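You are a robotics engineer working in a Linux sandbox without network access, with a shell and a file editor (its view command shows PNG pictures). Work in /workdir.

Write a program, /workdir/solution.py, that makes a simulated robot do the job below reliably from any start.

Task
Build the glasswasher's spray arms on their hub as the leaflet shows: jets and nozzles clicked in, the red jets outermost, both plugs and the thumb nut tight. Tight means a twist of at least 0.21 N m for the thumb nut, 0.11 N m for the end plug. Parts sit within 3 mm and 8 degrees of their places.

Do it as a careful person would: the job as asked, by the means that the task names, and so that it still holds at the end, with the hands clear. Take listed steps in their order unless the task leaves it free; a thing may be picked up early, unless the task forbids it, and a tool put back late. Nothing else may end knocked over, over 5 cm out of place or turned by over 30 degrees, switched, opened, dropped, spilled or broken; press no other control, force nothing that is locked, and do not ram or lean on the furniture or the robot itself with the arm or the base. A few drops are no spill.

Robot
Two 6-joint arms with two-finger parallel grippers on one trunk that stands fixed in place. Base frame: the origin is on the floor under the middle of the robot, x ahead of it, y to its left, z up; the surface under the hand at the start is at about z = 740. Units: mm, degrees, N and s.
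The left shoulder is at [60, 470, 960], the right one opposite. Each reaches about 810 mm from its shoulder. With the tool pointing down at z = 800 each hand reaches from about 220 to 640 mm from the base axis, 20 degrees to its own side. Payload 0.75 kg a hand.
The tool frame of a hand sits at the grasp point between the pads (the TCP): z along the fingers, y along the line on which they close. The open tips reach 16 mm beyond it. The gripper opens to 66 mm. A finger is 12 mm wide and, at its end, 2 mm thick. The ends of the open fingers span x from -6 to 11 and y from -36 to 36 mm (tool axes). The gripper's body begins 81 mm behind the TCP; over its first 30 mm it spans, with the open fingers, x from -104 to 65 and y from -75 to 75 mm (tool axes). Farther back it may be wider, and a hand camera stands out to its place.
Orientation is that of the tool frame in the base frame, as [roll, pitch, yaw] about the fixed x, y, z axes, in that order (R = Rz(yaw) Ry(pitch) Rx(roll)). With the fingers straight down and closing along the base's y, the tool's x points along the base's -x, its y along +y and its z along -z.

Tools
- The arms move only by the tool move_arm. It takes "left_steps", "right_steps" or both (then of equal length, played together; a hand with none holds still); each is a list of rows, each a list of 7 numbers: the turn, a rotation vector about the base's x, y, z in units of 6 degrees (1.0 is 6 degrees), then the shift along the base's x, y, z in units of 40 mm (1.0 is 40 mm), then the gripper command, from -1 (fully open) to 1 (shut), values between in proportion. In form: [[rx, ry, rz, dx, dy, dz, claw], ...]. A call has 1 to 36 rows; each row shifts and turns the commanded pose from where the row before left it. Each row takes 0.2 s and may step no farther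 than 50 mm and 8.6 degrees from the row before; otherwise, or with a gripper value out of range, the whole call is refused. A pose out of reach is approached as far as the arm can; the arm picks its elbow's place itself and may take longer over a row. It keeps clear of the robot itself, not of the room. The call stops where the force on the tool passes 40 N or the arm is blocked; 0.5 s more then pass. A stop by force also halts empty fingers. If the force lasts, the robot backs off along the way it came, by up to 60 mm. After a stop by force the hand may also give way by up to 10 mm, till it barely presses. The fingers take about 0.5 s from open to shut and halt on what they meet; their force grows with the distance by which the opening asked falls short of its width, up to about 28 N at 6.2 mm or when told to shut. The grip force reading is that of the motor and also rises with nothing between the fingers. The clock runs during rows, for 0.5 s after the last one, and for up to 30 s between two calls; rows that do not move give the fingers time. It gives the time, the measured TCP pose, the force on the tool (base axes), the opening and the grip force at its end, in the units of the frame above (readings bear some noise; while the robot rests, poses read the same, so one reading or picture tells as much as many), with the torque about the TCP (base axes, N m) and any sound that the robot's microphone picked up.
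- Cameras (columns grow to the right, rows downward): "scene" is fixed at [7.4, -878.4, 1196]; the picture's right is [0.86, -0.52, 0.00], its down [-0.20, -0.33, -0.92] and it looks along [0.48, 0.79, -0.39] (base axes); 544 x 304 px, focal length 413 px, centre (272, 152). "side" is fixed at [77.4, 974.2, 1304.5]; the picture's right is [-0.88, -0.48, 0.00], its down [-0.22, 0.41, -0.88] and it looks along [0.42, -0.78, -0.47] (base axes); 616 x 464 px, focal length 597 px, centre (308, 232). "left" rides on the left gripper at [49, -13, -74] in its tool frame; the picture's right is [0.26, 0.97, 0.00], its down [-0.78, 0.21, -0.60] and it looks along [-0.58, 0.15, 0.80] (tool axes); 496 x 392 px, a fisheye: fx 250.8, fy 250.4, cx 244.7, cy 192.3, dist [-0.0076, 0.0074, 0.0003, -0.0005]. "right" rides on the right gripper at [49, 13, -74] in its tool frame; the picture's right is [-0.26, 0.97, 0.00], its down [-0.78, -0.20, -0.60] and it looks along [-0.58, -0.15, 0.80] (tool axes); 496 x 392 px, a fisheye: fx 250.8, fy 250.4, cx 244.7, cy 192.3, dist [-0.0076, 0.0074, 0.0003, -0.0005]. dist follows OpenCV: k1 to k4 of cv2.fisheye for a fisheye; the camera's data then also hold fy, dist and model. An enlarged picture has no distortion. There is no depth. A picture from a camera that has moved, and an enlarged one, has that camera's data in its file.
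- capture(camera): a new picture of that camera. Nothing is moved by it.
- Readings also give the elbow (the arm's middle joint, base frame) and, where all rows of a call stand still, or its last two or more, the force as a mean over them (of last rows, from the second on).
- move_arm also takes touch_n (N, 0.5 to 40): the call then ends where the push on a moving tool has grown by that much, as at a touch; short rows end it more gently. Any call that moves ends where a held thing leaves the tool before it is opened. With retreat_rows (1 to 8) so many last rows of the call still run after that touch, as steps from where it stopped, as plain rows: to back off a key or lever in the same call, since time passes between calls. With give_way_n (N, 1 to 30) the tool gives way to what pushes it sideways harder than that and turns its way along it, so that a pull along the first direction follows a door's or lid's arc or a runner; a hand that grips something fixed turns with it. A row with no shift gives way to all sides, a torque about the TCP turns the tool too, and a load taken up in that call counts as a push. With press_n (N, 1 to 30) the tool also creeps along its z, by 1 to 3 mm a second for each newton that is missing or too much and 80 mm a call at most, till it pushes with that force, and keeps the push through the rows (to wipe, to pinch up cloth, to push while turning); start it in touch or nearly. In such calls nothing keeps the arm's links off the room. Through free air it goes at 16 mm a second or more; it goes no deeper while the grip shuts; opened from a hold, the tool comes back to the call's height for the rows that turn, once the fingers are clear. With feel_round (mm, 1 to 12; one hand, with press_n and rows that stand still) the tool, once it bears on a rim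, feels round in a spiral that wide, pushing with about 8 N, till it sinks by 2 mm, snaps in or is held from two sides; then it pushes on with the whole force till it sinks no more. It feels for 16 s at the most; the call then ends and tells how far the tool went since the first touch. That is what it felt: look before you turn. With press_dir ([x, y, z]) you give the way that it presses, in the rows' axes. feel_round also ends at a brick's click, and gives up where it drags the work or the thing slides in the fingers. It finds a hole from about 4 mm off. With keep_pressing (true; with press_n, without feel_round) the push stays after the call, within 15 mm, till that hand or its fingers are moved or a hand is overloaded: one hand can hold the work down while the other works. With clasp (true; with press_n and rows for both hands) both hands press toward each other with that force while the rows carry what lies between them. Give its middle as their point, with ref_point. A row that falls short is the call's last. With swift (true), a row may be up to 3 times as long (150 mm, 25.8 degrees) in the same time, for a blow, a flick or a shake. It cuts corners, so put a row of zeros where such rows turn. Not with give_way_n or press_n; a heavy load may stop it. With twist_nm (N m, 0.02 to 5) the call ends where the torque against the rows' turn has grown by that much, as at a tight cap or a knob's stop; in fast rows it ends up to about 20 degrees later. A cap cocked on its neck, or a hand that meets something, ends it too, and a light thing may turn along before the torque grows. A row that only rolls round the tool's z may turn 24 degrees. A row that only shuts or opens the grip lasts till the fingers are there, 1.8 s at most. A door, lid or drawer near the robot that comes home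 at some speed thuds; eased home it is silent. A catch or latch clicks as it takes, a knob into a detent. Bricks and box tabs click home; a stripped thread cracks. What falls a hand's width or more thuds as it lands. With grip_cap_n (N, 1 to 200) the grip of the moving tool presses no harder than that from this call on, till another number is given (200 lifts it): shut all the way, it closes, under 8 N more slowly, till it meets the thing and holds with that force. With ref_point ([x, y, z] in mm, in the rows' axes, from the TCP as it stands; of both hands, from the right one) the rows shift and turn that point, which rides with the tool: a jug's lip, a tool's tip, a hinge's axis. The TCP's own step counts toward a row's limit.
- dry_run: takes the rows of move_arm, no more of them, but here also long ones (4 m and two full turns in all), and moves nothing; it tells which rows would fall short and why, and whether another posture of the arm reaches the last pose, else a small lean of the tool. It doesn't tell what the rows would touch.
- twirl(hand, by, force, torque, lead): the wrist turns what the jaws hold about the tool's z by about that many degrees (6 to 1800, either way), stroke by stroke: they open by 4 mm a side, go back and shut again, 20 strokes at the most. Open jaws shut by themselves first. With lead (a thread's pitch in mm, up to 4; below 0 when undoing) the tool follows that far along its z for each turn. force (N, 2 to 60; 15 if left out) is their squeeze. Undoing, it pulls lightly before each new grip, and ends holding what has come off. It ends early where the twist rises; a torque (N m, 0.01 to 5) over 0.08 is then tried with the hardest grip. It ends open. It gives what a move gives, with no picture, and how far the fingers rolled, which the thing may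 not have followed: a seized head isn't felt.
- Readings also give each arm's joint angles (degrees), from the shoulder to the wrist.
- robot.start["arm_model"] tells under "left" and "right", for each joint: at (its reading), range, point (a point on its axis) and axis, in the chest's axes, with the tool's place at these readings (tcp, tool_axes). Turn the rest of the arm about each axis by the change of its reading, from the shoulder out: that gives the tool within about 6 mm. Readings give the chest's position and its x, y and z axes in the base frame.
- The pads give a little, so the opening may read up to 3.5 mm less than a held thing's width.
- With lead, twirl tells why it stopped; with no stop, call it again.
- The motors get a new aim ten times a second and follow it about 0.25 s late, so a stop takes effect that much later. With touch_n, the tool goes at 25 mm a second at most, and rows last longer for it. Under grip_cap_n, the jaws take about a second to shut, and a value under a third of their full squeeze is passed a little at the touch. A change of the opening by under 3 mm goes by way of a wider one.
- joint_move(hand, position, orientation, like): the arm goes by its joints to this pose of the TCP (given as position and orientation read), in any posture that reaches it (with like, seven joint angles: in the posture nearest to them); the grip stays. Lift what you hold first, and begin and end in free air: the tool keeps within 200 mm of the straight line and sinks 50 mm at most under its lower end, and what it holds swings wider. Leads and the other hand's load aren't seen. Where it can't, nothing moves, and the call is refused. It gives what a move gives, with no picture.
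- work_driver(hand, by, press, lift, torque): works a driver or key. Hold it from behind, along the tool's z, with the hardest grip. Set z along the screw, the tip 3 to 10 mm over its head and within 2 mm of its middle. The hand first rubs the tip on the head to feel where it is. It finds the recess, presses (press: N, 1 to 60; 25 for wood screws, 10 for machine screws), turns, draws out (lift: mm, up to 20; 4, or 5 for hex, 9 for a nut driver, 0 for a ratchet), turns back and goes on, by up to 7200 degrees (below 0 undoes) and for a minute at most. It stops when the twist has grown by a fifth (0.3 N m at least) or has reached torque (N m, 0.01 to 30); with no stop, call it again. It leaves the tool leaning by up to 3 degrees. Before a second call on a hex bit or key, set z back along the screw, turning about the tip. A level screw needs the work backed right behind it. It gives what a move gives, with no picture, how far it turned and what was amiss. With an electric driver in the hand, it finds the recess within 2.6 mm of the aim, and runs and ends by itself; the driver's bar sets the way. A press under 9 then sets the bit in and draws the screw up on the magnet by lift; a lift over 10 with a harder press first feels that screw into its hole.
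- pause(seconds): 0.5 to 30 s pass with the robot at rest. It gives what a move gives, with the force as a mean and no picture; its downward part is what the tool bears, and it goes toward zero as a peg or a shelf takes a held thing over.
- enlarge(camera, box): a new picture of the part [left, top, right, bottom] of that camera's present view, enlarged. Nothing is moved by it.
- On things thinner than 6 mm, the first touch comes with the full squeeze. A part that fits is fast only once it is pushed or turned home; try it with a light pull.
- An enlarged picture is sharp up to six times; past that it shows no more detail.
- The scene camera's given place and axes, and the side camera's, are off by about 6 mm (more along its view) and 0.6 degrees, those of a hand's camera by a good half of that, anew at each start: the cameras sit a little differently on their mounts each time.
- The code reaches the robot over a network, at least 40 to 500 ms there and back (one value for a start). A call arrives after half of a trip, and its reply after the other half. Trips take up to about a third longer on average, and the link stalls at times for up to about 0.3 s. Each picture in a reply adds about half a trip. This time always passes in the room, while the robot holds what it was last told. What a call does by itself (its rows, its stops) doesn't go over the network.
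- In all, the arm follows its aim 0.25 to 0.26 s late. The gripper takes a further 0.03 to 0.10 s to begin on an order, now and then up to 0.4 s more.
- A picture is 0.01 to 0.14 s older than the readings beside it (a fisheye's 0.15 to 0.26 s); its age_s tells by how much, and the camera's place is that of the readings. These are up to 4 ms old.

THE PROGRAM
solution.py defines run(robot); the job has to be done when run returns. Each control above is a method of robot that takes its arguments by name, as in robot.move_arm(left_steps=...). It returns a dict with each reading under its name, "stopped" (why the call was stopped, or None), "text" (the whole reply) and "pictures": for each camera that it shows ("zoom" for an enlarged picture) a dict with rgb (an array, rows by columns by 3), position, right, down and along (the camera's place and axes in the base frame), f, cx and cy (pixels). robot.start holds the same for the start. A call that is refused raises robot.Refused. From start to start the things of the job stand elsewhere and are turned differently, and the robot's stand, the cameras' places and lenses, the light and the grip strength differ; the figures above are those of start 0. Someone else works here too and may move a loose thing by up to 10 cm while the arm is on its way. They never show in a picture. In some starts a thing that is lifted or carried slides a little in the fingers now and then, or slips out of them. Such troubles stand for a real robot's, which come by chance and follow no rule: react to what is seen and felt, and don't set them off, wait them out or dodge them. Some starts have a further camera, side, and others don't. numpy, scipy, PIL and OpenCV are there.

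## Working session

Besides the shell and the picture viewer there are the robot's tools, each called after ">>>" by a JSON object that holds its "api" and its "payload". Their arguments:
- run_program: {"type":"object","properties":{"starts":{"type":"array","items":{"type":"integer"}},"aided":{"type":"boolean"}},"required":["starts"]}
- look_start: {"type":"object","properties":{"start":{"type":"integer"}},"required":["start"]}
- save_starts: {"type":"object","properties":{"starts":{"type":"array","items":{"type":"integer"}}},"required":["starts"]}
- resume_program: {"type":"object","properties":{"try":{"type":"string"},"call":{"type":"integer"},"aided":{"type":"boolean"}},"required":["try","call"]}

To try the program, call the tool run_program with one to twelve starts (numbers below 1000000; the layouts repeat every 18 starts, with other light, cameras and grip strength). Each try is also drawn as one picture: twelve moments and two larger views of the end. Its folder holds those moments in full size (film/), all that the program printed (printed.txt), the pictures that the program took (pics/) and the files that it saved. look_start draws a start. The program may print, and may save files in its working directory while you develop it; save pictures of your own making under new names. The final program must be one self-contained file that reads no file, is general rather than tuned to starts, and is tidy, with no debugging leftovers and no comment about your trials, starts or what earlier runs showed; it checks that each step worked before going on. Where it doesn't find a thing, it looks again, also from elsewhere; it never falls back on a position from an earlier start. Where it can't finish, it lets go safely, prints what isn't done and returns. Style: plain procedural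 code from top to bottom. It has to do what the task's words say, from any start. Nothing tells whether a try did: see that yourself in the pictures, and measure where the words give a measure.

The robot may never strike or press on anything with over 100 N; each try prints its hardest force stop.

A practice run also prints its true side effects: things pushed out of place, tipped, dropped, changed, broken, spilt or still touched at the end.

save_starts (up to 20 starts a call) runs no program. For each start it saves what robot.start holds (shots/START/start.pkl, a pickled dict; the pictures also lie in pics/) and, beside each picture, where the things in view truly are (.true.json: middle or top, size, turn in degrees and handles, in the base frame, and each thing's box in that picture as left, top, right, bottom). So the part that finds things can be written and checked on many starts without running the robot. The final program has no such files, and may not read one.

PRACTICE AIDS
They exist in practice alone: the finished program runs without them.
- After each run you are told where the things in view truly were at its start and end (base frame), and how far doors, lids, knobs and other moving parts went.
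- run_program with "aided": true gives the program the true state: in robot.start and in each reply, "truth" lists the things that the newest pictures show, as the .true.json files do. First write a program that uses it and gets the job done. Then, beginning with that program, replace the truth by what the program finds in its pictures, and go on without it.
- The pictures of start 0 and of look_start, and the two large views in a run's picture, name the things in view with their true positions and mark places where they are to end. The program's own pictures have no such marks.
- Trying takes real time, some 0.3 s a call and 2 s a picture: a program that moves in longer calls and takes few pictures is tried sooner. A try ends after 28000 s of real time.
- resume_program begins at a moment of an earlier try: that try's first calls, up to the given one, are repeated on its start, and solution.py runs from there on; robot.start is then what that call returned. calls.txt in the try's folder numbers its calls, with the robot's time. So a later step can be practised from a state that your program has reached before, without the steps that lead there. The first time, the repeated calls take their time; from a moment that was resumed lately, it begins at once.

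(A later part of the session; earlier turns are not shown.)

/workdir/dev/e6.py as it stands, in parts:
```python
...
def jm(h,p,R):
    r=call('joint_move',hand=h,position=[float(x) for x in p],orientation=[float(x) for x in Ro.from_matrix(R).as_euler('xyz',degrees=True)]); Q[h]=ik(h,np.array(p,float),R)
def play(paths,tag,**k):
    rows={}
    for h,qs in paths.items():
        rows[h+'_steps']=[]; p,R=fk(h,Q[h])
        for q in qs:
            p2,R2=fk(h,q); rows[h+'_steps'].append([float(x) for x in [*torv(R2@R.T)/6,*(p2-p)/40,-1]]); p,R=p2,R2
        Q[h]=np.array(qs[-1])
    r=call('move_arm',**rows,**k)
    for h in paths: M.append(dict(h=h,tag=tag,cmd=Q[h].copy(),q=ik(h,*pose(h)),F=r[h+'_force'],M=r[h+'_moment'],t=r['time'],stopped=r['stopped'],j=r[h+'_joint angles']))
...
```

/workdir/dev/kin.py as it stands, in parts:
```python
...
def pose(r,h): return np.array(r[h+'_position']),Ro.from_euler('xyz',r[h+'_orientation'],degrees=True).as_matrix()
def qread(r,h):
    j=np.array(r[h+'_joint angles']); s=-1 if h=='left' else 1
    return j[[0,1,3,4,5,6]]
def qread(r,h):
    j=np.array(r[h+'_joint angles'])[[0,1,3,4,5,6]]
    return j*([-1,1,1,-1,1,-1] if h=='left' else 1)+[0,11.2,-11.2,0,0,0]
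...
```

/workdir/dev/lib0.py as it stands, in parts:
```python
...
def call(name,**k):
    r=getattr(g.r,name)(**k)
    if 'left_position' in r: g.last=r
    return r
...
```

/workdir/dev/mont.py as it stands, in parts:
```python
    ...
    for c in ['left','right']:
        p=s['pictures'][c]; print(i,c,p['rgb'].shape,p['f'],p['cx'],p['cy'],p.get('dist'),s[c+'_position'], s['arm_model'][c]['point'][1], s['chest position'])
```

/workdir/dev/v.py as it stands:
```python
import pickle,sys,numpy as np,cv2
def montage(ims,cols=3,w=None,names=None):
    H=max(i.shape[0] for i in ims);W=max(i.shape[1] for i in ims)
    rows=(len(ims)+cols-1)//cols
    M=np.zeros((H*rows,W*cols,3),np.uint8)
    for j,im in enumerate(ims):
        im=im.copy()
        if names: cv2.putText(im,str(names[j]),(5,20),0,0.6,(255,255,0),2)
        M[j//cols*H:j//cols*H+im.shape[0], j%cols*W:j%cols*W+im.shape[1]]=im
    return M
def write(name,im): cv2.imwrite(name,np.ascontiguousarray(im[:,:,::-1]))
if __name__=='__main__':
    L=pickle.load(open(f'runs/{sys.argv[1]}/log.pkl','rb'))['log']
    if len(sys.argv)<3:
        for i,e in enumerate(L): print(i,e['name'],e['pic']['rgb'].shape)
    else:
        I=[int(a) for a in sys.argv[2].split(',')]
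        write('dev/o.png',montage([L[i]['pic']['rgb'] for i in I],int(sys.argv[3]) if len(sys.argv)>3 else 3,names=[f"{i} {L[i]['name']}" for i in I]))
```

```bash
cd /workdir; python3 - <<'E'
import pickle,numpy as np
np.set_printoptions(precision=2,suppress=True,linewidth=200)
for run in ('012_start0','012_start2'):
    M=pickle.load(open(f'runs/{run}/M.pkl','rb'))
    for h in ('left','right'):
        m=[e for e in M if e['h']==h]
        print(run,h)
        for i,e in enumerate(m):
            if e['tag']=='+':
                a=e['q']-e['cmd'];b=m[i+1]['q']-m[i+1]['cmd']
                print(np.round(e['q']),'sag',(a+b)/2,'band',np.abs(b-a)/2,'F',np.round(e['F']),np.round(m[i+1]['F']))
M=pickle.load(open(f'runs/012_start0/M.pkl','rb'))
m=[e for e in M if e['h']=='left']
for i in range(2,20): print(m[i]['tag'],'dq',m[i]['q']-m[i-1]['q'],'lag',m[i]['q']-m[i]['cmd'],m[i]['F'],m[i]['t'])
E
```

```text
012_start0 left
[-7. 13. 95.  2. 74. -7.] sag [-0.04  0.73  0.54 -0.15 -0.03 -0.07] band [0.41 0.43 0.45 0.08 0.05 0.55] F [-4. -0. -0.] [4. 0. 1.]
[-29.  14. 121.   2.  47.   1.] sag [ 0.13  0.79  0.33  0.05 -0.16  0.12] band [0.38 0.42 0.63 0.26 0.31 0.39] F [-3.  1. -0.] [ 4. -1. -1.]
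[-1. 63. 39.  2. 80. -2.] sag [-0.03  1.45  0.59  0.13 -0.14 -0.01] band [0.21 0.92 0.57 0.36 0.11 0.43] F [-7. -1.  0.] [ 8. -1. -2.]
[ -5.  40.  82.   2.  61. -65.] sag [-0.15  1.14  0.76  0.27 -0.5  -0.25] band [0.24 0.61 0.39 0.3  0.04 0.26] F [-3.  0. -0.] [ 5.  0. -1.]
[-0. 60. 50.  5. 33. -2.] sag [ 0.03  1.52  0.54  0.08  0.24 -0.16] band [0.33 0.87 0.47 0.18 0.04 0.25] F [-7.  0.  1.] [ 8. -0. -1.]
[ 14.  47.  73. -32.  64. 101.] sag [ 0.    1.38  0.49  0.05 -0.1   0.09] band [0.29 0.66 0.34 0.23 0.12 0.34] F [-4. -2.  1.] [ 4.  2. -2.]
[ -11.   33.   96.   23.   63. -123.] sag [ 0.05  1.19  0.26 -0.05 -0.06 -0.08] band [0.28 0.57 0.55 0.02 0.15 0.23] F [-3.  0.  0.] [ 3.  0. -1.]
[ -5.  65.  38.  -2. 110.  -6.] sag [ 0.05  1.52  0.47 -0.06 -0.3  -0.06] band [0.27 0.93 0.62 0.15 0.3  0.34] F [-8.  0. -0.] [ 9. -1. -1.]
012_start0 right
[10. 13. 95.  2. 74. 10.] sag [0.13 0.77 0.49 0.01 0.06 0.24] band [0.19 0.53 0.61 0.22 0.27 0.39] F [-4. -1. -1.] [4. 1. 0.]
[ 32.  14. 121.   2.  47.   2.] sag [ 0.1   0.76  0.52 -0.01 -0.18  0.04] band [0.36 0.52 0.66 0.04 0.3  0.52] F [-3. -3.  1.] [ 2.  1. -1.]
[ 5. 63. 39.  2. 81.  5.] sag [0.02 1.62 0.3  0.06 0.24 0.05] band [0.22 0.85 0.49 0.03 0.06 0.29] F [-8. -1.  0.] [ 8.  0. -0.]
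[ 8. 40. 82.  2. 61. 68.] sag [-0.04  1.13  0.71  0.02 -0.34 -0.12] band [0.17 0.68 0.57 0.17 0.11 0.37] F [-4. -2. -0.] [ 5.  0. -0.]
[ 4. 60. 50. -1. 33.  5.] sag [-0.12  1.51  0.58  0.19  0.31 -0.44] band [0.22 0.81 0.5  0.21 0.14 0.32] F [-7. -1.  0.] [ 8.  1. -1.]
[-11.  47.  73.  36.  63. -98.] sag [-0.01  1.09  0.8  -0.22 -0.25 -0.03] band [0.19 0.76 0.59 0.25 0.16 0.33] F [-5.  0.  1.] [ 4. -1. -1.]
[ 15.  33.  96. -19.  63. 126.] sag [-0.03  0.95  0.56  0.14 -0.26  0.01] band [0.23 0.65 0.55 0.24 0.1  0.41] F [-4. -1. -0.] [ 4.  0. -1.]
[  9.  65.  38.   6. 110.   9.] sag [-0.08  1.46  0.56  0.01 -0.22 -0.18] band [0.19 0.81 0.45 0.2  0.16 0.25] F [-7. -2. -0.] [ 8.  2. -1.]
012_start2 left
[-7. 13. 95.  2. 74. -7.] sag [-0.09  0.64  0.58  0.02 -0.02 -0.03] band [0.27 0.45 0.52 0.23 0.17 0.31] F [-3.  1. -2.] [ 4. -0.  0.]
[-28.  14. 121.   2.  47.   2.] sag [ 0.07  0.91  0.23 -0.02 -0.14 -0.08] band [0.13 0.37 0.46 0.32 0.24 0.  ] F [-2.  1.  0.] [ 3. -1. -1.]
[-1. 63. 39.  2. 80. -1.] sag [ 0.06  1.35  0.74 -0.02 -0.26  0.05] band [0.27 0.74 0.3  0.21 0.05 0.46] F [-7. -0.  1.] [ 6.  0. -1.]
[ -5.  40.  82.   2.  61. -65.] sag [-0.22  1.25  0.43  0.22 -0.1  -0.38] band [0.27 0.64 0.47 0.22 0.18 0.43] F [-4.  0.  1.] [ 5. -1. -1.]
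[-0. 60. 51.  4. 32. -2.] sag [-0.05  1.43  0.97  0.02 -0.31 -0.  ] band [0.2  0.84 0.48 0.26 0.29 0.06] F [-6. -0.  0.] [ 7.  0. -2.]
[ 14.  47.  73. -32.  63. 101.] sag [-0.01  1.19  0.61  0.1  -0.16  0.03] band [0.31 0.66 0.35 0.1  0.03 0.41] F [-4. -1.  1.] [ 5.  1. -1.]
[ -11.   33.   96.   23.   63. -123.] sag [-0.03  1.08  0.4  -0.15 -0.05 -0.12] band [0.32 0.51 0.37 0.24 0.06 0.4 ] F [-3. -0.  0.] [ 3. -0. -1.]
[ -5.  64.  38.  -2. 110.  -5.] sag [-0.02  1.09  0.99  0.03 -0.52 -0.01] band [0.23 0.9  0.46 0.22 0.22 0.09] F [-6. -0.  0.] [ 7. -1. -0.]
012_start2 right
[10. 13. 95.  2. 74. 10.] sag [ 0.13  0.79  0.59 -0.05 -0.05  0.21] band [0.28 0.68 0.65 0.19 0.27 0.45] F [-4. -2. -1.] [ 4.  1. -0.]
[ 32.  14. 121.   2.  47.   2.] sag [ 0.06  0.83  0.54 -0.08 -0.32 -0.05] band [0.24 0.58 0.61 0.11 0.33 0.26] F [-2. -2.  1.] [ 2.  2. -1.]
[ 5. 63. 39.  2. 80.  5.] sag [ 0.03  1.45  0.64 -0.06 -0.12  0.08] band [0.25 0.81 0.3  0.25 0.01 0.49] F [-6. -2.  0.] [ 8.  2. -1.]
[ 8. 40. 82.  2. 61. 68.] sag [ 0.09  1.09  0.79 -0.08 -0.42  0.11] band [0.24 0.74 0.59 0.12 0.17 0.32] F [-4. -1.  0.] [ 4.  0. -1.]
[ 4. 60. 50. -0. 32.  5.] sag [-0.15  1.47  0.71  0.46  0.1  -0.42] band [0.2  0.93 0.6  0.13 0.23 0.26] F [-7. -1.  0.] [ 7. -0. -3.]
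[-11.  47.  73.  36.  64. -97.] sag [ 0.02  1.3   0.35 -0.43  0.12  0.22] band [0.24 0.77 0.36 0.19 0.03 0.2 ] F [-5.  1.  0.] [ 3. -2. -2.]
[ 15.  33.  96. -19.  63. 126.] sag [ 0.05  0.98  0.68  0.11 -0.49  0.14] band [0.25 0.64 0.5  0.1  0.16 0.52] F [-4. -2.  1.] [ 3.  1. -2.]
[  9.  64.  38.   6. 110.   9.] sag [-0.01  1.11  0.98  0.07 -0.45  0.11] band [0.23 0.92 0.48 0.2  0.13 0.24] F [-8. -1.  0.] [ 8.  1. -1.]
- dq [-1.78 -1.74  2.34 -2.43 -2.51 -1.5 ] lag [ 0.37  1.16  0.09 -0.06  0.02  0.48] [3.9, 0.0, 0.7] 14.7
s- dq [-0.02 -0.03  0.05 -0.   -0.03 -0.02] lag [ 0.47  1.25 -0.01  0.06  0.11  0.58] [3.6, -0.4, 0.5] 15.5
s- dq [-0.37 -0.01  0.05  0.01 -0.14 -0.38] lag [ 0.22  1.37 -0.11  0.19  0.09  0.32] [3.8, 0.0, 0.2] 16.3
s- dq [-0.1  -0.15  0.1  -0.    0.05 -0.1 ] lag [ 0.23  1.34 -0.16  0.31  0.25  0.34] [3.6, -0.4, 0.8] 17.1
s- dq [-0.08 -0.13  0.32 -0.44 -0.16 -0.14] lag [ 0.28  1.33  0.01 -0.01  0.21  0.32] [3.7, -1.3, 0.7] 18.0
s+ dq [-0.02 -0.15  0.14  0.03 -0.19 -0.03] lag [ 0.06  0.97  0.41 -0.18 -0.17  0.09] [1.0, -0.5, -0.5] 18.8
s+ dq [ 0.01  0.08 -0.09 -0.05  0.31  0.02] lag [-0.13  0.85  0.56 -0.43 -0.06 -0.08] [-0.1, -0.1, -0.5] 19.6
s+ dq [-0.   -0.06  0.11  0.52  0.03  0.03] lag [-0.34  0.59  0.92 -0.11 -0.23 -0.25] [-0.4, -0.9, -1.2] 20.4
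s+ dq [ 0.26 -0.01 -0.03 -0.01  0.14  0.26] lag [-0.28  0.38  1.14 -0.32 -0.29 -0.19] [-3.2, 0.0, -0.5] 21.2
s+ dq [ 0.15  0.04 -0.11  0.54  0.05  0.18] lag [-0.33  0.22  1.28  0.03 -0.44 -0.21] [-4.1, 0.0, -0.9] 21.9
s+ dq [ 0.16  0.36 -0.49  0.06  0.44  0.15] lag [-0.36  0.38  1.04 -0.11 -0.2  -0.26] [-3.8, 1.1, -2.2] 22.7
s+ dq [ 0.38  0.09 -0.15  0.01  0.06  0.38] lag [-0.18  0.27  1.14 -0.31 -0.34 -0.08] [-2.7, -0.1, -1.3] 23.5
s+ dq [ 0.06  0.4  -0.34  0.59  0.32  0.09] lag [-0.32  0.48  1.05  0.08 -0.22 -0.19] [-3.1, 0.8, -1.2] 24.4
s+ dq [ 0.22 -0.04 -0.15  0.    0.19  0.12] lag [-0.3   0.24  1.15 -0.12 -0.23 -0.27] [-3.0, 0.3, -2.1] 25.2
s+ dq [ 0.3   0.15 -0.22 -0.    0.17  0.31] lag [-0.19  0.19  1.18 -0.32 -0.26 -0.17] [-3.8, -0.8, -0.6] 26.0
b+ dq [ 1.11  1.05 -1.26  0.89  1.09  1.27] lag [-0.09  0.24  1.16 -0.43 -0.17  0.11] [-4.4, 0.3, -1.1] 26.8
b+ dq [ 0.97  0.96 -1.15  1.13  0.77  0.69] lag [-0.12  0.2   1.26 -0.3  -0.4  -0.2 ] [-4.0, -0.1, -1.5] 27.6
still dq [-0.01  0.14 -0.31  0.1   0.18 -0.03] lag [-0.13  0.34  0.95 -0.2  -0.22 -0.22] [-3.6, -0.1, -0.8] 30.2
```

```bash
cd /workdir; python3 - <<'E'
import pickle,numpy as np,sys
sys.path.insert(0,'dev')
from kin import *
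M=pickle.load(open(f'runs/012_start0/M.pkl','rb'))
m=[e for e in M if e['h']=='left']
J=np.array([qread({'left_joint angles':e['j']},'left') for e in m]);Q=np.array([e['q'] for e in m]);C=np.array([e['cmd'] for e in m])
print('mean',(J-Q).mean(0),'sd',(J-Q).std(0))
for i in range(2,20): print(m[i]['tag'],'J',J[i]-J[2],'Q',Q[i]-Q[2],'C',C[i]-C[2])
E
```

```text
mean [-0.01  0.01  0.   -0.02  0.02  0.05] sd [0.03 0.05 0.08 0.04 0.07 0.05]
- J [0. 0. 0. 0. 0. 0.] Q [0. 0. 0. 0. 0. 0.] C [0. 0. 0. 0. 0. 0.]
s- J [ 0.   0.   0.  -0.1 -0.1  0. ] Q [-0.02 -0.03  0.05 -0.   -0.03 -0.02] C [-0.12 -0.12  0.15 -0.12 -0.12 -0.12]
s- J [-0.4 -0.1  0.1 -0.1 -0.2 -0.3] Q [-0.4  -0.03  0.1   0.01 -0.17 -0.4 ] C [-0.24 -0.24  0.3  -0.24 -0.24 -0.24]
s- J [-0.5 -0.2  0.2 -0.1 -0.2 -0.4] Q [-0.5  -0.19  0.2   0.01 -0.12 -0.5 ] C [-0.36 -0.36  0.45 -0.36 -0.36 -0.36]
s- J [-0.6 -0.3  0.5 -0.5 -0.4 -0.5] Q [-0.57 -0.31  0.53 -0.43 -0.28 -0.64] C [-0.48 -0.48  0.6  -0.48 -0.48 -0.48]
s+ J [-0.6 -0.4  0.6 -0.5 -0.5 -0.5] Q [-0.6  -0.47  0.67 -0.4  -0.47 -0.67] C [-0.28 -0.28  0.35 -0.28 -0.28 -0.28]
s+ J [-0.6 -0.4  0.6 -0.5 -0.2 -0.5] Q [-0.58 -0.39  0.58 -0.45 -0.16 -0.64] C [-0.08 -0.08  0.1  -0.08 -0.08 -0.08]
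s+ J [-0.6 -0.4  0.6  0.  -0.1 -0.5] Q [-0.59 -0.45  0.68  0.08 -0.13 -0.61] C [ 0.12  0.12 -0.15  0.12  0.12  0.12]
s+ J [-0.4 -0.4  0.6  0.   0.  -0.4] Q [-0.33 -0.46  0.66  0.07  0.01 -0.35] C [ 0.32  0.32 -0.4   0.32  0.32  0.32]
s+ J [-0.2 -0.4  0.5  0.5  0.1 -0.2] Q [-0.18 -0.42  0.55  0.61  0.06 -0.17] C [ 0.52  0.52 -0.65  0.52  0.52  0.52]
s+ J [0.  0.  0.  0.6 0.5 0. ] Q [-0.02 -0.06  0.05  0.67  0.5  -0.02] C [ 0.72  0.72 -0.9   0.72  0.72  0.72]
s+ J [ 0.4  0.1 -0.1  0.6  0.6  0.4] Q [ 0.37  0.03 -0.1   0.68  0.56  0.36] C [ 0.92  0.92 -1.15  0.92  0.92  0.92]
s+ J [ 0.4  0.4 -0.5  1.2  0.9  0.5] Q [ 0.43  0.44 -0.44  1.26  0.88  0.45] C [ 1.12  1.12 -1.4   1.12  1.12  1.12]
s+ J [ 0.6  0.4 -0.6  1.2  1.1  0.7] Q [ 0.65  0.4  -0.59  1.27  1.07  0.57] C [ 1.32  1.32 -1.65  1.32  1.32  1.32]
s+ J [ 1.   0.6 -0.9  1.2  1.3  0.9] Q [ 0.95  0.55 -0.81  1.26  1.24  0.88] C [ 1.52  1.52 -1.9   1.52  1.52  1.52]
b+ J [ 2.   1.6 -2.1  2.1  2.2  2.2] Q [ 2.06  1.6  -2.08  2.15  2.33  2.15] C [ 2.52  2.52 -3.15  2.52  2.52  2.52]
b+ J [ 3.   2.6 -3.3  3.2  3.2  2.8] Q [ 3.03  2.56 -3.23  3.28  3.1   2.85] C [ 3.52  3.52 -4.4   3.52  3.52  3.52]
still J [ 3.   2.7 -3.5  3.3  3.2  2.9] Q [ 3.02  2.7  -3.54  3.38  3.28  2.82] C [ 3.52  3.52 -4.4   3.52  3.52  3.52]
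```

```bash
cd /workdir
python3 - <<'E'
import pickle,numpy as np,cv2,sys
sys.path.insert(0,'dev')
from v import *
S=[pickle.load(open(f'shots/{i}/start.pkl','rb')) for i in range(36)]
for i in (0,1,2,3,20,33):
    p=S[i]['pictures']['left']; print(p['rgb'].shape,p['f'],p['cx'],p['cy'],p['dist'])
ims=[]
for h in ('left','right'):
    st=np.array([s['pictures'][h]['rgb'] for s in S])
    ims+= [np.median(st,0).astype(np.uint8)]
ims+=[S[i]['pictures']['left']['rgb'] for i in (2,5,9,12)]
write('dev/o.png',montage(ims,3))
E
```

```text
(392, 496, 3) 250.8 244.7 192.3 [-0.0076  0.0074  0.0003 -0.0005]
(392, 496, 3) 250.8 244.7 192.3 [-0.0076  0.0074  0.0003 -0.0005]
(392, 496, 3) 250.8 244.7 192.3 [-0.0076  0.0074  0.0003 -0.0005]
(392, 496, 3) 250.8 244.7 192.3 [-0.0076  0.0074  0.0003 -0.0005]
(392, 496, 3) 250.8 244.7 192.3 [-0.0076  0.0074  0.0003 -0.0005]
(392, 496, 3) 250.8 244.7 192.3 [-0.0076  0.0074  0.0003 -0.0005]
```

View /workdir/dev/o.png

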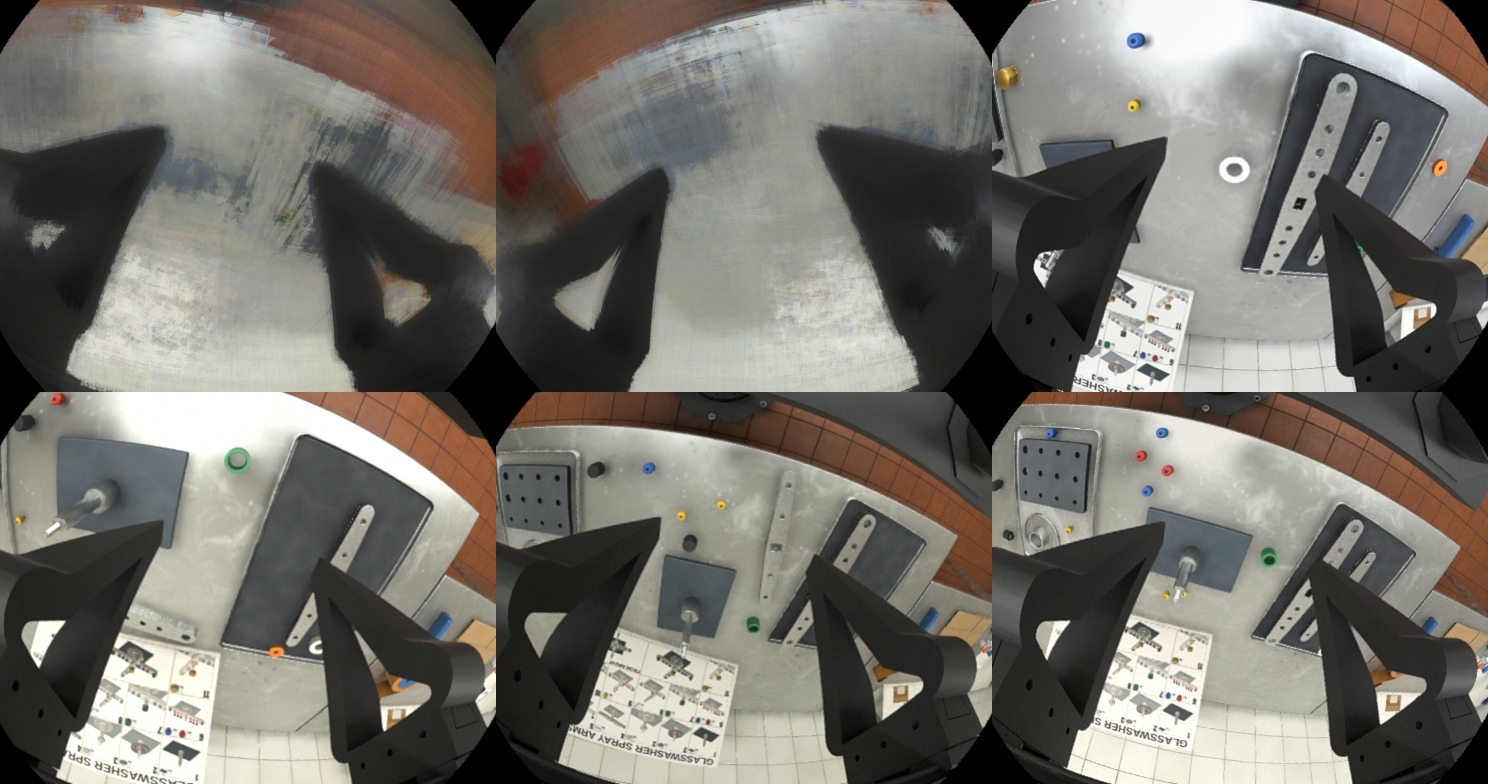

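```bash
cd /workdir; cat > dev/src/a_base.py <<'E'
"""Builds the glasswasher's spray arms on their hub, in the order of the leaflet."""
from types import SimpleNamespace as Record

import cv2
import numpy as np
from scipy.spatial.transform import Rotation

HANDS = ("left", "right")
TABLE = 740.0
UP = np.array([0.0, 0.0, 1.0])
world = Record()


# ---------------------------------------------------------------- geometry

def turn(vector):
    """Rotation matrices of rotation vectors given in degrees."""
    vector = np.asarray(vector, float)
    return Rotation.from_rotvec(vector.reshape(-1, 3), degrees=True).as_matrix().reshape(vector.shape + (3,))


def turn_of(matrix):
    return Rotation.from_matrix(matrix).as_rotvec(degrees=True)


def about(axis, degrees):
    """Rotation matrices about the x (0), y (1) or z (2) axis."""
    angle = np.radians(degrees)
    matrix = np.zeros(np.shape(angle) + (3, 3))
    i, j = (axis + 1) % 3, (axis + 2) % 3
    matrix[..., axis, axis] = 1
    matrix[..., i, i] = matrix[..., j, j] = np.cos(angle)
    matrix[..., j, i] = np.sin(angle)
    matrix[..., i, j] = -np.sin(angle)
    return matrix


def norm(vector):
    return np.sqrt((np.asarray(vector, float) ** 2).sum(-1))


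def unit(vector):
    return vector / (norm(vector)[..., None] + 1e-12)


def apply(matrix, vector):
    return (matrix @ np.asarray(vector, float)[..., None])[..., 0]


def inverse(matrix):
    return np.swapaxes(matrix, -1, -2)


def wrap(degrees, period=360):
    return (degrees + period / 2) % period - period / 2


def bearing(vector):
    return np.degrees(np.arctan2(vector[..., 1], vector[..., 0]))


def heading(degrees):
    return about(2, degrees)[..., 0]


def grid(*axes):
    """All combinations of the given values, one to a row."""
    return np.stack(np.meshgrid(*axes, indexing="ij"), -1).reshape(-1, len(axes)).astype(float)


# ---------------------------------------------------------------- kinematics

UPPER_ARM, FOREARM, HAND_LENGTH = 305.94, 300.0, 200.0
FINGERS_DOWN = np.diag([-1.0, 1.0, -1.0])
JOINT_LOW = np.array([-150, -60, 19, -165, 12, -168.0])
JOINT_HIGH = np.array([150, 77, 150, 165, 121, 168.0])


def tool_axes(yaw, lean=0.0, roll=0.0):
    """The tool faces yaw, its fingers reach out that way by lean, and it is rolled sideways."""
    return about(2, yaw) @ about(1, -np.asarray(lean)) @ about(0, roll) @ FINGERS_DOWN


def elbow_and_wrist(hand, joints):
    swing, upper, fore = about(2, joints[..., 0]), joints[..., 1], joints[..., 1] + joints[..., 2]
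    elbow = hand.shoulder + UPPER_ARM * (swing @ about(1, upper))[..., 2]
    return elbow, elbow + FOREARM * (swing @ about(1, fore))[..., 2]


def pose_of(hand, joints):
    axes = (about(2, joints[..., 0]) @ about(1, joints[..., 1] + joints[..., 2]) @ about(2, joints[..., 3])
            @ about(1, joints[..., 4]) @ about(2, joints[..., 5]))
    return elbow_and_wrist(hand, joints)[1] + HAND_LENGTH * axes[..., 2], axes


def joints_of(hand, place, axes):
    wrist = place - HAND_LENGTH * axes[..., 2] - hand.shoulder
    cosine = (norm(wrist) ** 2 - UPPER_ARM ** 2 - FOREARM ** 2) / (2 * UPPER_ARM * FOREARM)
    bend = np.arccos(np.clip(cosine, -1, 1))
    lift = (np.arctan2(norm(wrist[..., :2]), wrist[..., 2])
            - np.arctan2(FOREARM * np.sin(bend), UPPER_ARM + FOREARM * np.cos(bend)))
    rest = inverse(about(2, bearing(wrist)) @ about(1, np.degrees(lift + bend))) @ axes
    return np.degrees(np.stack([np.radians(bearing(wrist)), lift, bend,
                                np.arctan2(rest[..., 1, 2], rest[..., 0, 2]),
                                np.arccos(np.clip(rest[..., 2, 2], -1, 1)),
                                np.arctan2(rest[..., 2, 1], -rest[..., 2, 0])], -1))


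def joint_margin(hand, joints):
    """Degrees by which true joint angles stay inside the arm's useful range."""
    read = joints - hand.offset
    return np.minimum(read - JOINT_LOW, JOINT_HIGH - read).min(-1)


# ---------------------------------------------------------------- robot calls

def call(name, **arguments):
    reply = getattr(world.robot, name)(**arguments)
    if "left_position" in reply:
        world.reading = reply
    return reply


def reading(hand, name):
    return world.reading[hand.name + "_" + name]


def read_pose(hand):
    angles = reading(hand, "orientation")
    return np.array(reading(hand, "position")), Rotation.from_euler("xyz", angles, degrees=True).as_matrix()


def true_joints(hand):
    return joints_of(hand, *read_pose(hand)) + hand.offset


def true_pose(hand):
    return pose_of(hand, true_joints(hand))


def camera_axes(picture):
    return Rotation.from_matrix(np.c_[picture["right"], picture["down"], picture["along"]]).as_matrix()


def set_up(robot):
    world.robot, world.reading, world.hands = robot, robot.start, []
    for name in HANDS:
        shoulder = np.add(robot.start["arm_model"][name]["point"][1], robot.start["chest position"])
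        hand = Record(name=name, side=np.sign(shoulder[1]), shoulder=shoulder.round(), offset=np.zeros(6),
                      opening=66.0, held=None)
        place, axes = read_pose(hand)
        picture = robot.start["pictures"][name]
        hand.given_mount = (axes.T @ (picture["position"] - place), axes.T @ camera_axes(picture))
        hand.mount = hand.given_mount
        hand.lens = lens_of(picture)
        hand.command = joints_of(hand, place, axes)
        world.hands.append(hand)


# ---------------------------------------------------------------- motion

def sag_and_friction(joints):
    """How far each joint hangs below its aim, and how far it trails it, in degrees."""
    sag = np.zeros(joints.shape) + [0, 0.62, 0.57, 0, -0.18, 0]
    sag[..., 1] += 0.9 * np.sin(np.radians(joints[..., 1]))
    friction = np.zeros(joints.shape) + [0.25, 0, 0.5, 0.19, 0.15, 0.33]
    friction[..., 1] = 0.58 * sag[..., 1]
    return sag, friction


def rows_for(hand, commands):
    places, axes = pose_of(hand, np.vstack([hand.command, commands]))
    claw = np.full((len(commands), 1), np.clip(1 - hand.opening / 33, -1, 1))
    return np.hstack([turn_of(axes[1:] @ inverse(axes[:-1])) / 6, np.diff(places, axis=0) / 40, claw]).tolist()


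def play(moves, **options):
    """Sends (hand, commanded joints) pairs of equal length as rows, and returns the last reply."""
    for first in range(0, len(moves[0][1]), 36):
        rows = {hand.name + "_steps": rows_for(hand, path[first:first + 36]) for hand, path in moves}
        reply = call("move_arm", **rows, **options)
        for hand, path in moves:
            hand.command = joints_of(hand, *read_pose(hand)) if reply["stopped"] else path[first:first + 36][-1]
        if reply["stopped"]:
            break
    return reply


def path_lengths(hand, path):
    """Distance along a joint path, in which a degree of turn counts as 5.5 mm."""
    places, axes = pose_of(hand, path)
    steps = np.maximum(norm(np.diff(places, axis=0)), 5.5 * norm(turn_of(axes[1:] @ inverse(axes[:-1]))))
    return np.r_[0, np.cumsum(steps + 1e-6)]


def along(path, lengths, at):
    return np.stack([np.interp(at, lengths, column) for column in path.T], -1)


def paced(hand, waypoints, speed):
    """Commands, one to a row, that lead through true joint angles with an easy start and end."""
    sag = sag_and_friction(hand.command)[0]
    path = np.vstack([true_joints(hand), waypoints]) - hand.offset
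    path = along(path, np.arange(len(path)), np.linspace(0, len(path) - 1, 6 * len(path)))
    lengths = path_lengths(hand, path)
    for count in range(1, 400):
        steps = np.minimum(speed, np.minimum(np.arange(1, count + 1) * 10.0, np.arange(count, 0, -1) * 7.0 - 3))
        if steps.sum() >= lengths[-1]:
            break
    path = along(path, lengths, np.r_[0, np.cumsum(steps)] / steps.sum() * lengths[-1])
    sag, friction = sag_and_friction(path[1:])
    commands, lead = path[1:] - sag, np.clip((hand.command - path[0] + sag[0]) / friction[0], -1, 1)
    for row, change in enumerate(np.diff(path, axis=0)):
        lead = np.clip(lead + change / 0.12, -1, 1)
        commands[row] += lead * friction[row]
    return commands


def within_rows(hand, commands):
    """Splits any step that is longer than a row may be."""
    path = np.vstack([hand.command, commands])
    pieces = np.ceil(np.diff(path_lengths(hand, path)) / 45).astype(int)
    return np.vstack([np.linspace(a, b, n + 1)[1:] for a, b, n in zip(path[:-1], path[1:], pieces)])


def follow(moves, speed=40.0, rest=0, **options):
    """Leads each hand through its true joint angles at so many mm a row, then rests so many rows."""
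    paths = [within_rows(hand, paced(hand, waypoints, speed)) for hand, waypoints in moves]
    count = max(map(len, paths)) + rest
    return play([(hand, path[np.minimum(np.arange(count), len(path) - 1)]) for (hand, _), path in zip(moves, paths)],
                **options)


def anchor(hand):
    """Makes the commanded pose known again; the hand has to be in free air."""
    read = joints_of(hand, *read_pose(hand))
    hand.command = read - sag_and_friction(read)[0]
    place, axes = pose_of(hand, hand.command)
    call("joint_move", hand=hand.name, position=place.tolist(),
         orientation=Rotation.from_matrix(axes).as_euler("xyz", degrees=True).tolist())


# ---------------------------------------------------------------- cameras

def lens_of(picture):
    height, width = picture["rgb"].shape[:2]
    fisheye = picture.get("model") == "fisheye"
    return Record(focal=np.array([picture["f"], picture.get("fy", picture["f"])]), size=np.array([width, height]),
                  middle=np.array([picture["cx"], picture["cy"]]), dist=picture["dist"] if fisheye else None)


def distortion(lens, angle):
    return 1 + sum(k * angle ** (2 * i + 2) for i, k in enumerate(lens.dist))


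def to_pixels(lens, points):
    """Pixels of points given in the camera's axes."""
    if lens.dist is None:
        return lens.middle + lens.focal * points[..., :2] / np.maximum(points[..., 2:], 1e-3)
    radius = norm(points[..., :2]) + 1e-9
    angle = np.arctan2(radius, points[..., 2])
    return lens.middle + lens.focal * points[..., :2] * (angle * distortion(lens, angle) / radius)[..., None]


def to_rays(lens, pixels):
    flat = (pixels - lens.middle) / lens.focal
    if lens.dist is None:
        return unit(np.concatenate([flat, np.ones(flat.shape[:-1] + (1,))], -1))
    angle = radius = norm(flat)[..., None] + 1e-9
    for _ in range(3):
        angle = radius / distortion(lens, angle)
    return np.concatenate([np.sin(angle) * flat / radius, np.cos(angle)], -1)


def camera_pose(hand, place, axes):
    return place + apply(axes, hand.mount[0]), axes @ hand.mount[1]


def locate_view(view):
    view.tool = pose_of(view.hand, view.joints + view.hand.offset)
    view.place, view.axes = camera_pose(view.hand, *view.tool)


def project(view, points):
    return to_pixels(view.lens, (points - view.place) @ view.axes)


def rays(view, pixels):
    return to_rays(view.lens, np.asarray(pixels, float)) @ view.axes.T


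def take_view(hand, box=None):
    """A picture of the hand's camera, enlarged if a box is given, with the camera's true pose."""
    if box is None:
        reply = call("capture", camera=hand.name)
    else:
        reply = call("enlarge", camera=hand.name, box=[float(value) for value in box])
    picture = next(iter(reply["pictures"].values()))
    axes = camera_axes(picture) @ hand.given_mount[1].T
    view = Record(hand=hand, rgb=picture["rgb"], lens=lens_of(picture), opening=reading(hand, "opening"),
                  joints=joints_of(hand, picture["position"] - axes @ hand.given_mount[0], axes))
    locate_view(view)
    debug_view(view, reply)  #DBG
    return view


E
cat > dev/src/dbg.py <<'E'
import pickle, time, traceback, os
np.set_printoptions(precision=1, suppress=True, linewidth=200)
DBG = Record(views=[], file=None, truth={}, on=True, t0=time.time())
def log(*a):
    if not DBG.on: return
    if DBG.file is None: DBG.file = open('log.txt', 'w')
    a = [round(float(x), 2) if isinstance(x, (float, np.floating)) else x for x in a]
    print('%6.1f' % world.reading.get('time', 0), *a, file=DBG.file, flush=True)
def plain(x):
    return x
def debug_view(view, reply):
    view.number = len(DBG.views)
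    d = {k: v for k, v in vars(view).items() if k not in ('hand', 'rgb')}
    d.update(hand=view.hand.name, png=cv2.imencode('.png', view.rgb)[1].tobytes(), truth=reply.get('truth'), time=world.reading['time'], held=getattr(view.hand.held, 'kind', None))
    DBG.views.append(d)
def debug_save():
    hands = [{k: v for k, v in vars(h).items() if k in ('name', 'side', 'shoulder', 'offset', 'given_mount', 'mount', 'lens')} for h in world.hands]
    pickle.dump(dict(views=DBG.views, hands=hands, extra=getattr(DBG, 'extra', None)), open('log.pkl', 'wb'))
def guarded(fn, robot):
    try: fn(robot)
    except Exception:
        log(traceback.format_exc()); print(traceback.format_exc()[-400:])
    finally:
        log('cpu', time.process_time(), 'wall', time.time() - DBG.t0); debug_save()


E
cat > dev/cov.py <<'E'
import sys; exec(open('dev/src/a_base.py').read()); exec(open('dev/src/dbg.py').read())
sys.path.insert(0,'dev'); from v import *
s=pickle.load(open('shots/0/start.pkl','rb'))
set_up(Record(start=s))
S=[pickle.load(open(f'shots/{i}/start.pkl','rb')) for i in range(18)]
P=np.array([(330,520,990,5,-20),(440,570,970,25,-20),(540,480,970,-10,-22),(560,330,970,-50,-5),(330,330,1000,-20,-15),(320,150,1000,-35,0),
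 (470,170,980,-55,12),(560,230,960,-135,-8),(480,400,970,130,-10),(540,230,960,-30,42),(400,260,980,50,8)],float)
G=grid(np.arange(230,740,10),np.arange(-750,750,10),[750]); cnt=np.zeros(len(G))
for h in world.hands:
    m=np.median([x['pictures'][h.name]['rgb'][...,1] for x in S],0)>55; m=cv2.erode(m.astype(np.uint8),np.ones((9,9)))
    for x,y,z,yaw,lean in P:
        p=np.array([x,h.side*y,z]);R=tool_axes(h.side*yaw,lean); q=joints_of(h,p,R)
        if h.side>0: print(np.round(q),joint_margin(h,q))
        c,A=camera_pose(h,p,R); u=np.round(to_pixels(h.lens,(G-c)@A)).astype(int)
        ok=(u>=0).all(1)&(u<h.lens.size).all(1); u[~ok]=0; ok&=m[u[:,1],u[:,0]]>0
        cnt+=ok&(norm(G-c)<480)
for r in cnt.reshape(51,150)[::-4,::-3]: print(''.join('%x'%min(15,int(v)) for v in r))
E
python3 dev/cov.py
```

```text
[ 9. 10. 96.  2. 94.  4.] 27.138912618567602
[16. 33. 68. -3. 98. -9.] 22.546501707070362
[ -0.  56.  29.   4. 117.  11.] 4.308799493393948
[-17.  50.  38.   3.  96.  34.] 18.807711343604367
[-26.  12.  91.  -2.  92.  -6.] 28.838959327184853
[-51.  22.  76.   0.  82. -16.] 39.30229928820309
[-35.  34.  63.  -4.  72.  21.] 42.95786598013446
[-28.  54.  33.   8.  91. 107.] 14.105113629970361
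[  -6.   21.   84.   -7.   68. -134.] 34.16822008401451
[-25.  25.  90.  -8.  23.  11.] 11.121393699714567
[-36.  20.  83.   8.  76. -88.] 44.845739811078445
11234443444433434555443546654455544333323433434211
12333443335444344566446765665455544333433334432221
11233554445743345555567655576555555433555445542211
11234554556775567655676544466756676656566545542211
33322355556768666655667566676754666786565555422333
33333334456778898866785778775765789987675534333333
23333344357888889888866656566688998888785444333333
12334565577777887788665666765667778887776556543332
11355555676777887756656756676656777877776766555411
13345554667777767556666764666565577777777555555332
22345544576655555654556566554445565555667644455432
33344445466655455456776666667765555545666555444433
22234455445443334435455456555342344333455455444222
```

```bash
cd /workdir; cat > dev/x1.py <<'E'
SURVEY = [(330, 520, 990, 5, -20), (440, 570, 970, 25, -20), (530, 480, 970, -10, -20), (560, 330, 970, -50, -5),
          (330, 330, 1000, -20, -15), (320, 150, 1000, -35, 0), (470, 170, 980, -55, 12), (540, 230, 960, -30, 42),
          (560, 230, 960, -135, -8), (400, 260, 980, 50, 8), (480, 400, 970, 130, -10)]
def main(robot):
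    set_up(robot)
    for hand in world.hands: anchor(hand)
    for i in range(len(SURVEY)):
        moves=[]
        for hand in world.hands:
            x,y,z,yaw,lean=SURVEY[(i+(5 if hand.side<0 else 0))%len(SURVEY)]
            moves.append((hand,[joints_of(hand,np.array([x,hand.side*y,z]),tool_axes(hand.side*yaw,lean))]))
        r=follow(moves,rest=2)
        for hand,(q,) in moves:
            take_view(hand); log(hand.name,true_pose(hand)[0]-pose_of(hand,q)[0],(true_joints(hand)-q)*10,r['stopped'])
def run(robot): guarded(main,robot)
E
cat dev/src/a_base.py dev/src/dbg.py dev/x1.py > solution.py
```

```text
(no output)
```

>>> {"api": "run_program", "payload": {"starts": [4], "aided": true}}

```text
start 4: the program ran to its end; ended at 62 s after 35 calls; force stops 0; side effects: none; picture: runs/013_start4/film.png
truly, at the start (base frame, mm): spray arm hub middle [501.0, 55.0, 816.0], turned -92.0 degrees; scrap screen middle [555.0, -320.0, 757.0], turned -90.0 degrees; bearing ring middle [667.0, 342.0, 754.0], turned -31.0 degrees; wash arm middle [645.0, 62.0, 751.0], turned -89.0 degrees; spacer sleeve middle [400.0, 354.0, 761.0], turned 5.0 degrees; rinse arm middle [478.0, 509.0, 756.0], turned 81.0 degrees; thrust washer middle [345.0, 129.0, 744.0], turned -180.0 degrees; thumb nut middle [406.0, -116.0, 750.0], turned 36.0 degrees; wash jet middle [599.0, -206.0, 755.0], turned 126.0 degrees; wash jet middle [331.0, 7.0, 751.0], turned 123.0 degrees; wash jet middle [335.0, -77.0, 751.0], turned -13.0 degrees; wash jet middle [398.0, 53.0, 751.0], turned 64.0 degrees; drive jet middle [382.0, 6.0, 751.0], turned 116.0 degrees; drive jet middle [271.0, -335.0, 751.0], turned -29.0 degrees; end plug middle [277.0, -405.0, 756.0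], turned -52.0 degrees; end plug middle [352.0, -132.0, 752.0], turned -170.0 degrees
truly, at the end (base frame, mm): spray arm hub middle [501.0, 55.0, 816.0], turned -92.0 degrees; scrap screen middle [555.0, -320.0, 757.0], turned -90.0 degrees; bearing ring middle [667.0, 342.0, 754.0], turned -31.0 degrees; wash arm middle [645.0, 62.0, 751.0], turned -89.0 degrees; spacer sleeve middle [400.0, 354.0, 761.0], turned 5.0 degrees; rinse arm middle [478.0, 509.0, 756.0], turned 81.0 degrees; thrust washer middle [345.0, 129.0, 744.0], turned -180.0 degrees; thumb nut middle [406.0, -116.0, 750.0], turned 36.0 degrees; wash jet middle [599.0, -206.0, 755.0], turned 126.0 degrees; wash jet middle [331.0, 7.0, 751.0], turned 123.0 degrees; wash jet middle [335.0, -77.0, 751.0], turned -13.0 degrees; wash jet middle [398.0, 53.0, 751.0], turned 64.0 degrees; drive jet middle [382.0, 6.0, 751.0], turned 116.0 degrees; drive jet middle [271.0, -335.0, 751.0], turned -29.0 degrees; end plug middle [277.0, -405.0, 756.0], turned -52.0 degrees; end plug middle [352.0, -132.0, 752.0], turned -170.0 degrees
```

```bash
cd /workdir; cat runs/013_start4/log.txt; cat > dev/ld.py <<'E'
# offline loader: exec sources, load a run
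import sys,glob,os
sys.path.insert(0,'/workdir/dev'); from v import montage,write
for _f in sorted(glob.glob('/workdir/dev/src/[a-z]_*.py')): exec(compile(open(_f).read(),_f,'exec'))
exec(open('/workdir/dev/src/dbg.py').read())
def log(*a): print(*[round(float(x),2) if isinstance(x,(float,np.floating)) else x for x in a])
def load(run):
    D=pickle.load(open(f'/workdir/runs/{run}/log.pkl','rb'))
    world.hands=[Record(**h,opening=66.,held=None) for h in D['hands']]; world.reading={}
    V=[]
    for d in D['views']:
        v=Record(**d); v.hand=[h for h in world.hands if h.name==d['hand']][0]; v.rgb=cv2.imdecode(np.frombuffer(v.png,np.uint8),1); V.append(v)
    DBG.extra=D.get('extra')
    return V
def show(V,cols=4,name='o',scale=1):
    M=montage([getattr(v,'im',v.rgb) for v in V],cols,names=[v.number for v in V])
    write(f'/workdir/dev/{name}.png',cv2.resize(M,None,fx=scale,fy=scale,interpolation=cv2.INTER_AREA))
E
python3 - <<'E'
exec(open('dev/ld.py').read())
V=load('013_start4'); show(V,5,scale=.75)
E
```

```text
   5.4 left [-0.4 -0.6  1.2] [-1.5 -1.6 -0.5  0.5  2.1 -1.3] None
   5.4 right [ 0.7 -0.8 -0.2] [-0.5  0.1  0.3 -1.9  0.2 -1.2] None
   9.0 left [-0.  -0.6  0.6] [-0.   0.7 -1.8 -1.6  2.9  1.5] None
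   9.0 right [-0.2  0.3 -0.2] [ 0.9  2.  -3.2 -1.4  3.9  1.4] None
  12.9 left [-1.2  0.1  0.9] [ 0.6 -3.3  4.3 -1.2 -0.7 -0.9] None
  12.9 right [-0.6  0.2 -2.9] [ 0.4  2.8 -0.6 -0.6  2.7  4.5] None
  18.9 left [0.2 0.2 4.1] [ 0.9 -1.6 -5.1 -1.6  4.2  0. ] None
  18.9 right [-0.4 -0.6  0.3] [-0.   1.5 -3.3 -0.9  4.8  0.7] None
  26.8 left [-0.9 -0.3  0.9] [-0.7 -2.3  0.9 -0.8  0.4  0.2] None
  26.8 right [-0.2  0.1 -0.8] [ 0.9  1.4 -0.3 -1.2  0.9  1.3] None
  31.8 left [0.4 0.7 0.3] [ 0.8  0.8 -1.7  0.4  3.1 -0.2] None
  31.8 right [-1.3  0.4 -1.4] [ 0.1 -0.8  3.8  1.5 -1.7  0.1] None
  38.1 left [-0.7 -0.4  0.8] [-0.6 -2.2  2.2 -0.6 -1.9 -0.4] None
  38.1 right [-0.9  0.1  1.2] [ 0.7 -2.3  0.4 -1.1  1.9 -0.4] None
  41.9 left [-1.5  0.  -2.1] [ 0.1  0.7  0.9 -4.3  3.7 -3.4] None
  41.9 right [0.1 0.5 2.1] [ 1.7  0.1 -4.  -1.9  5.2 -0.4] None
  47.9 left [-0.3  0.4  1.4] [-0.   1.4 -5.1  0.7  5.9 -1.5] None
  47.9 right [ 0.3 -0.5  0.6] [-0.4 -0.2 -1.1 -0.7  0.1  0.3] None
  55.8 left [-0.3  0.5 -0.2] [-0.2 -0.4  1.   1.1  0.2  0.4] None
  55.8 right [0.7 1.2 3.6] [ 0.9 -1.2 -5.   0.4  1.7 -1.4] None
  60.8 left [-0.8 -0.3 -0.7] [ 0.2  0.7  0.3 -1.5  1.9  0.9] None
  60.8 right [-0.9 -0.8  0.9] [-1.1 -2.6  1.3  0.7  1.1 -1. ] None
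  60.8 cpu 0.78 wall 57.52
```

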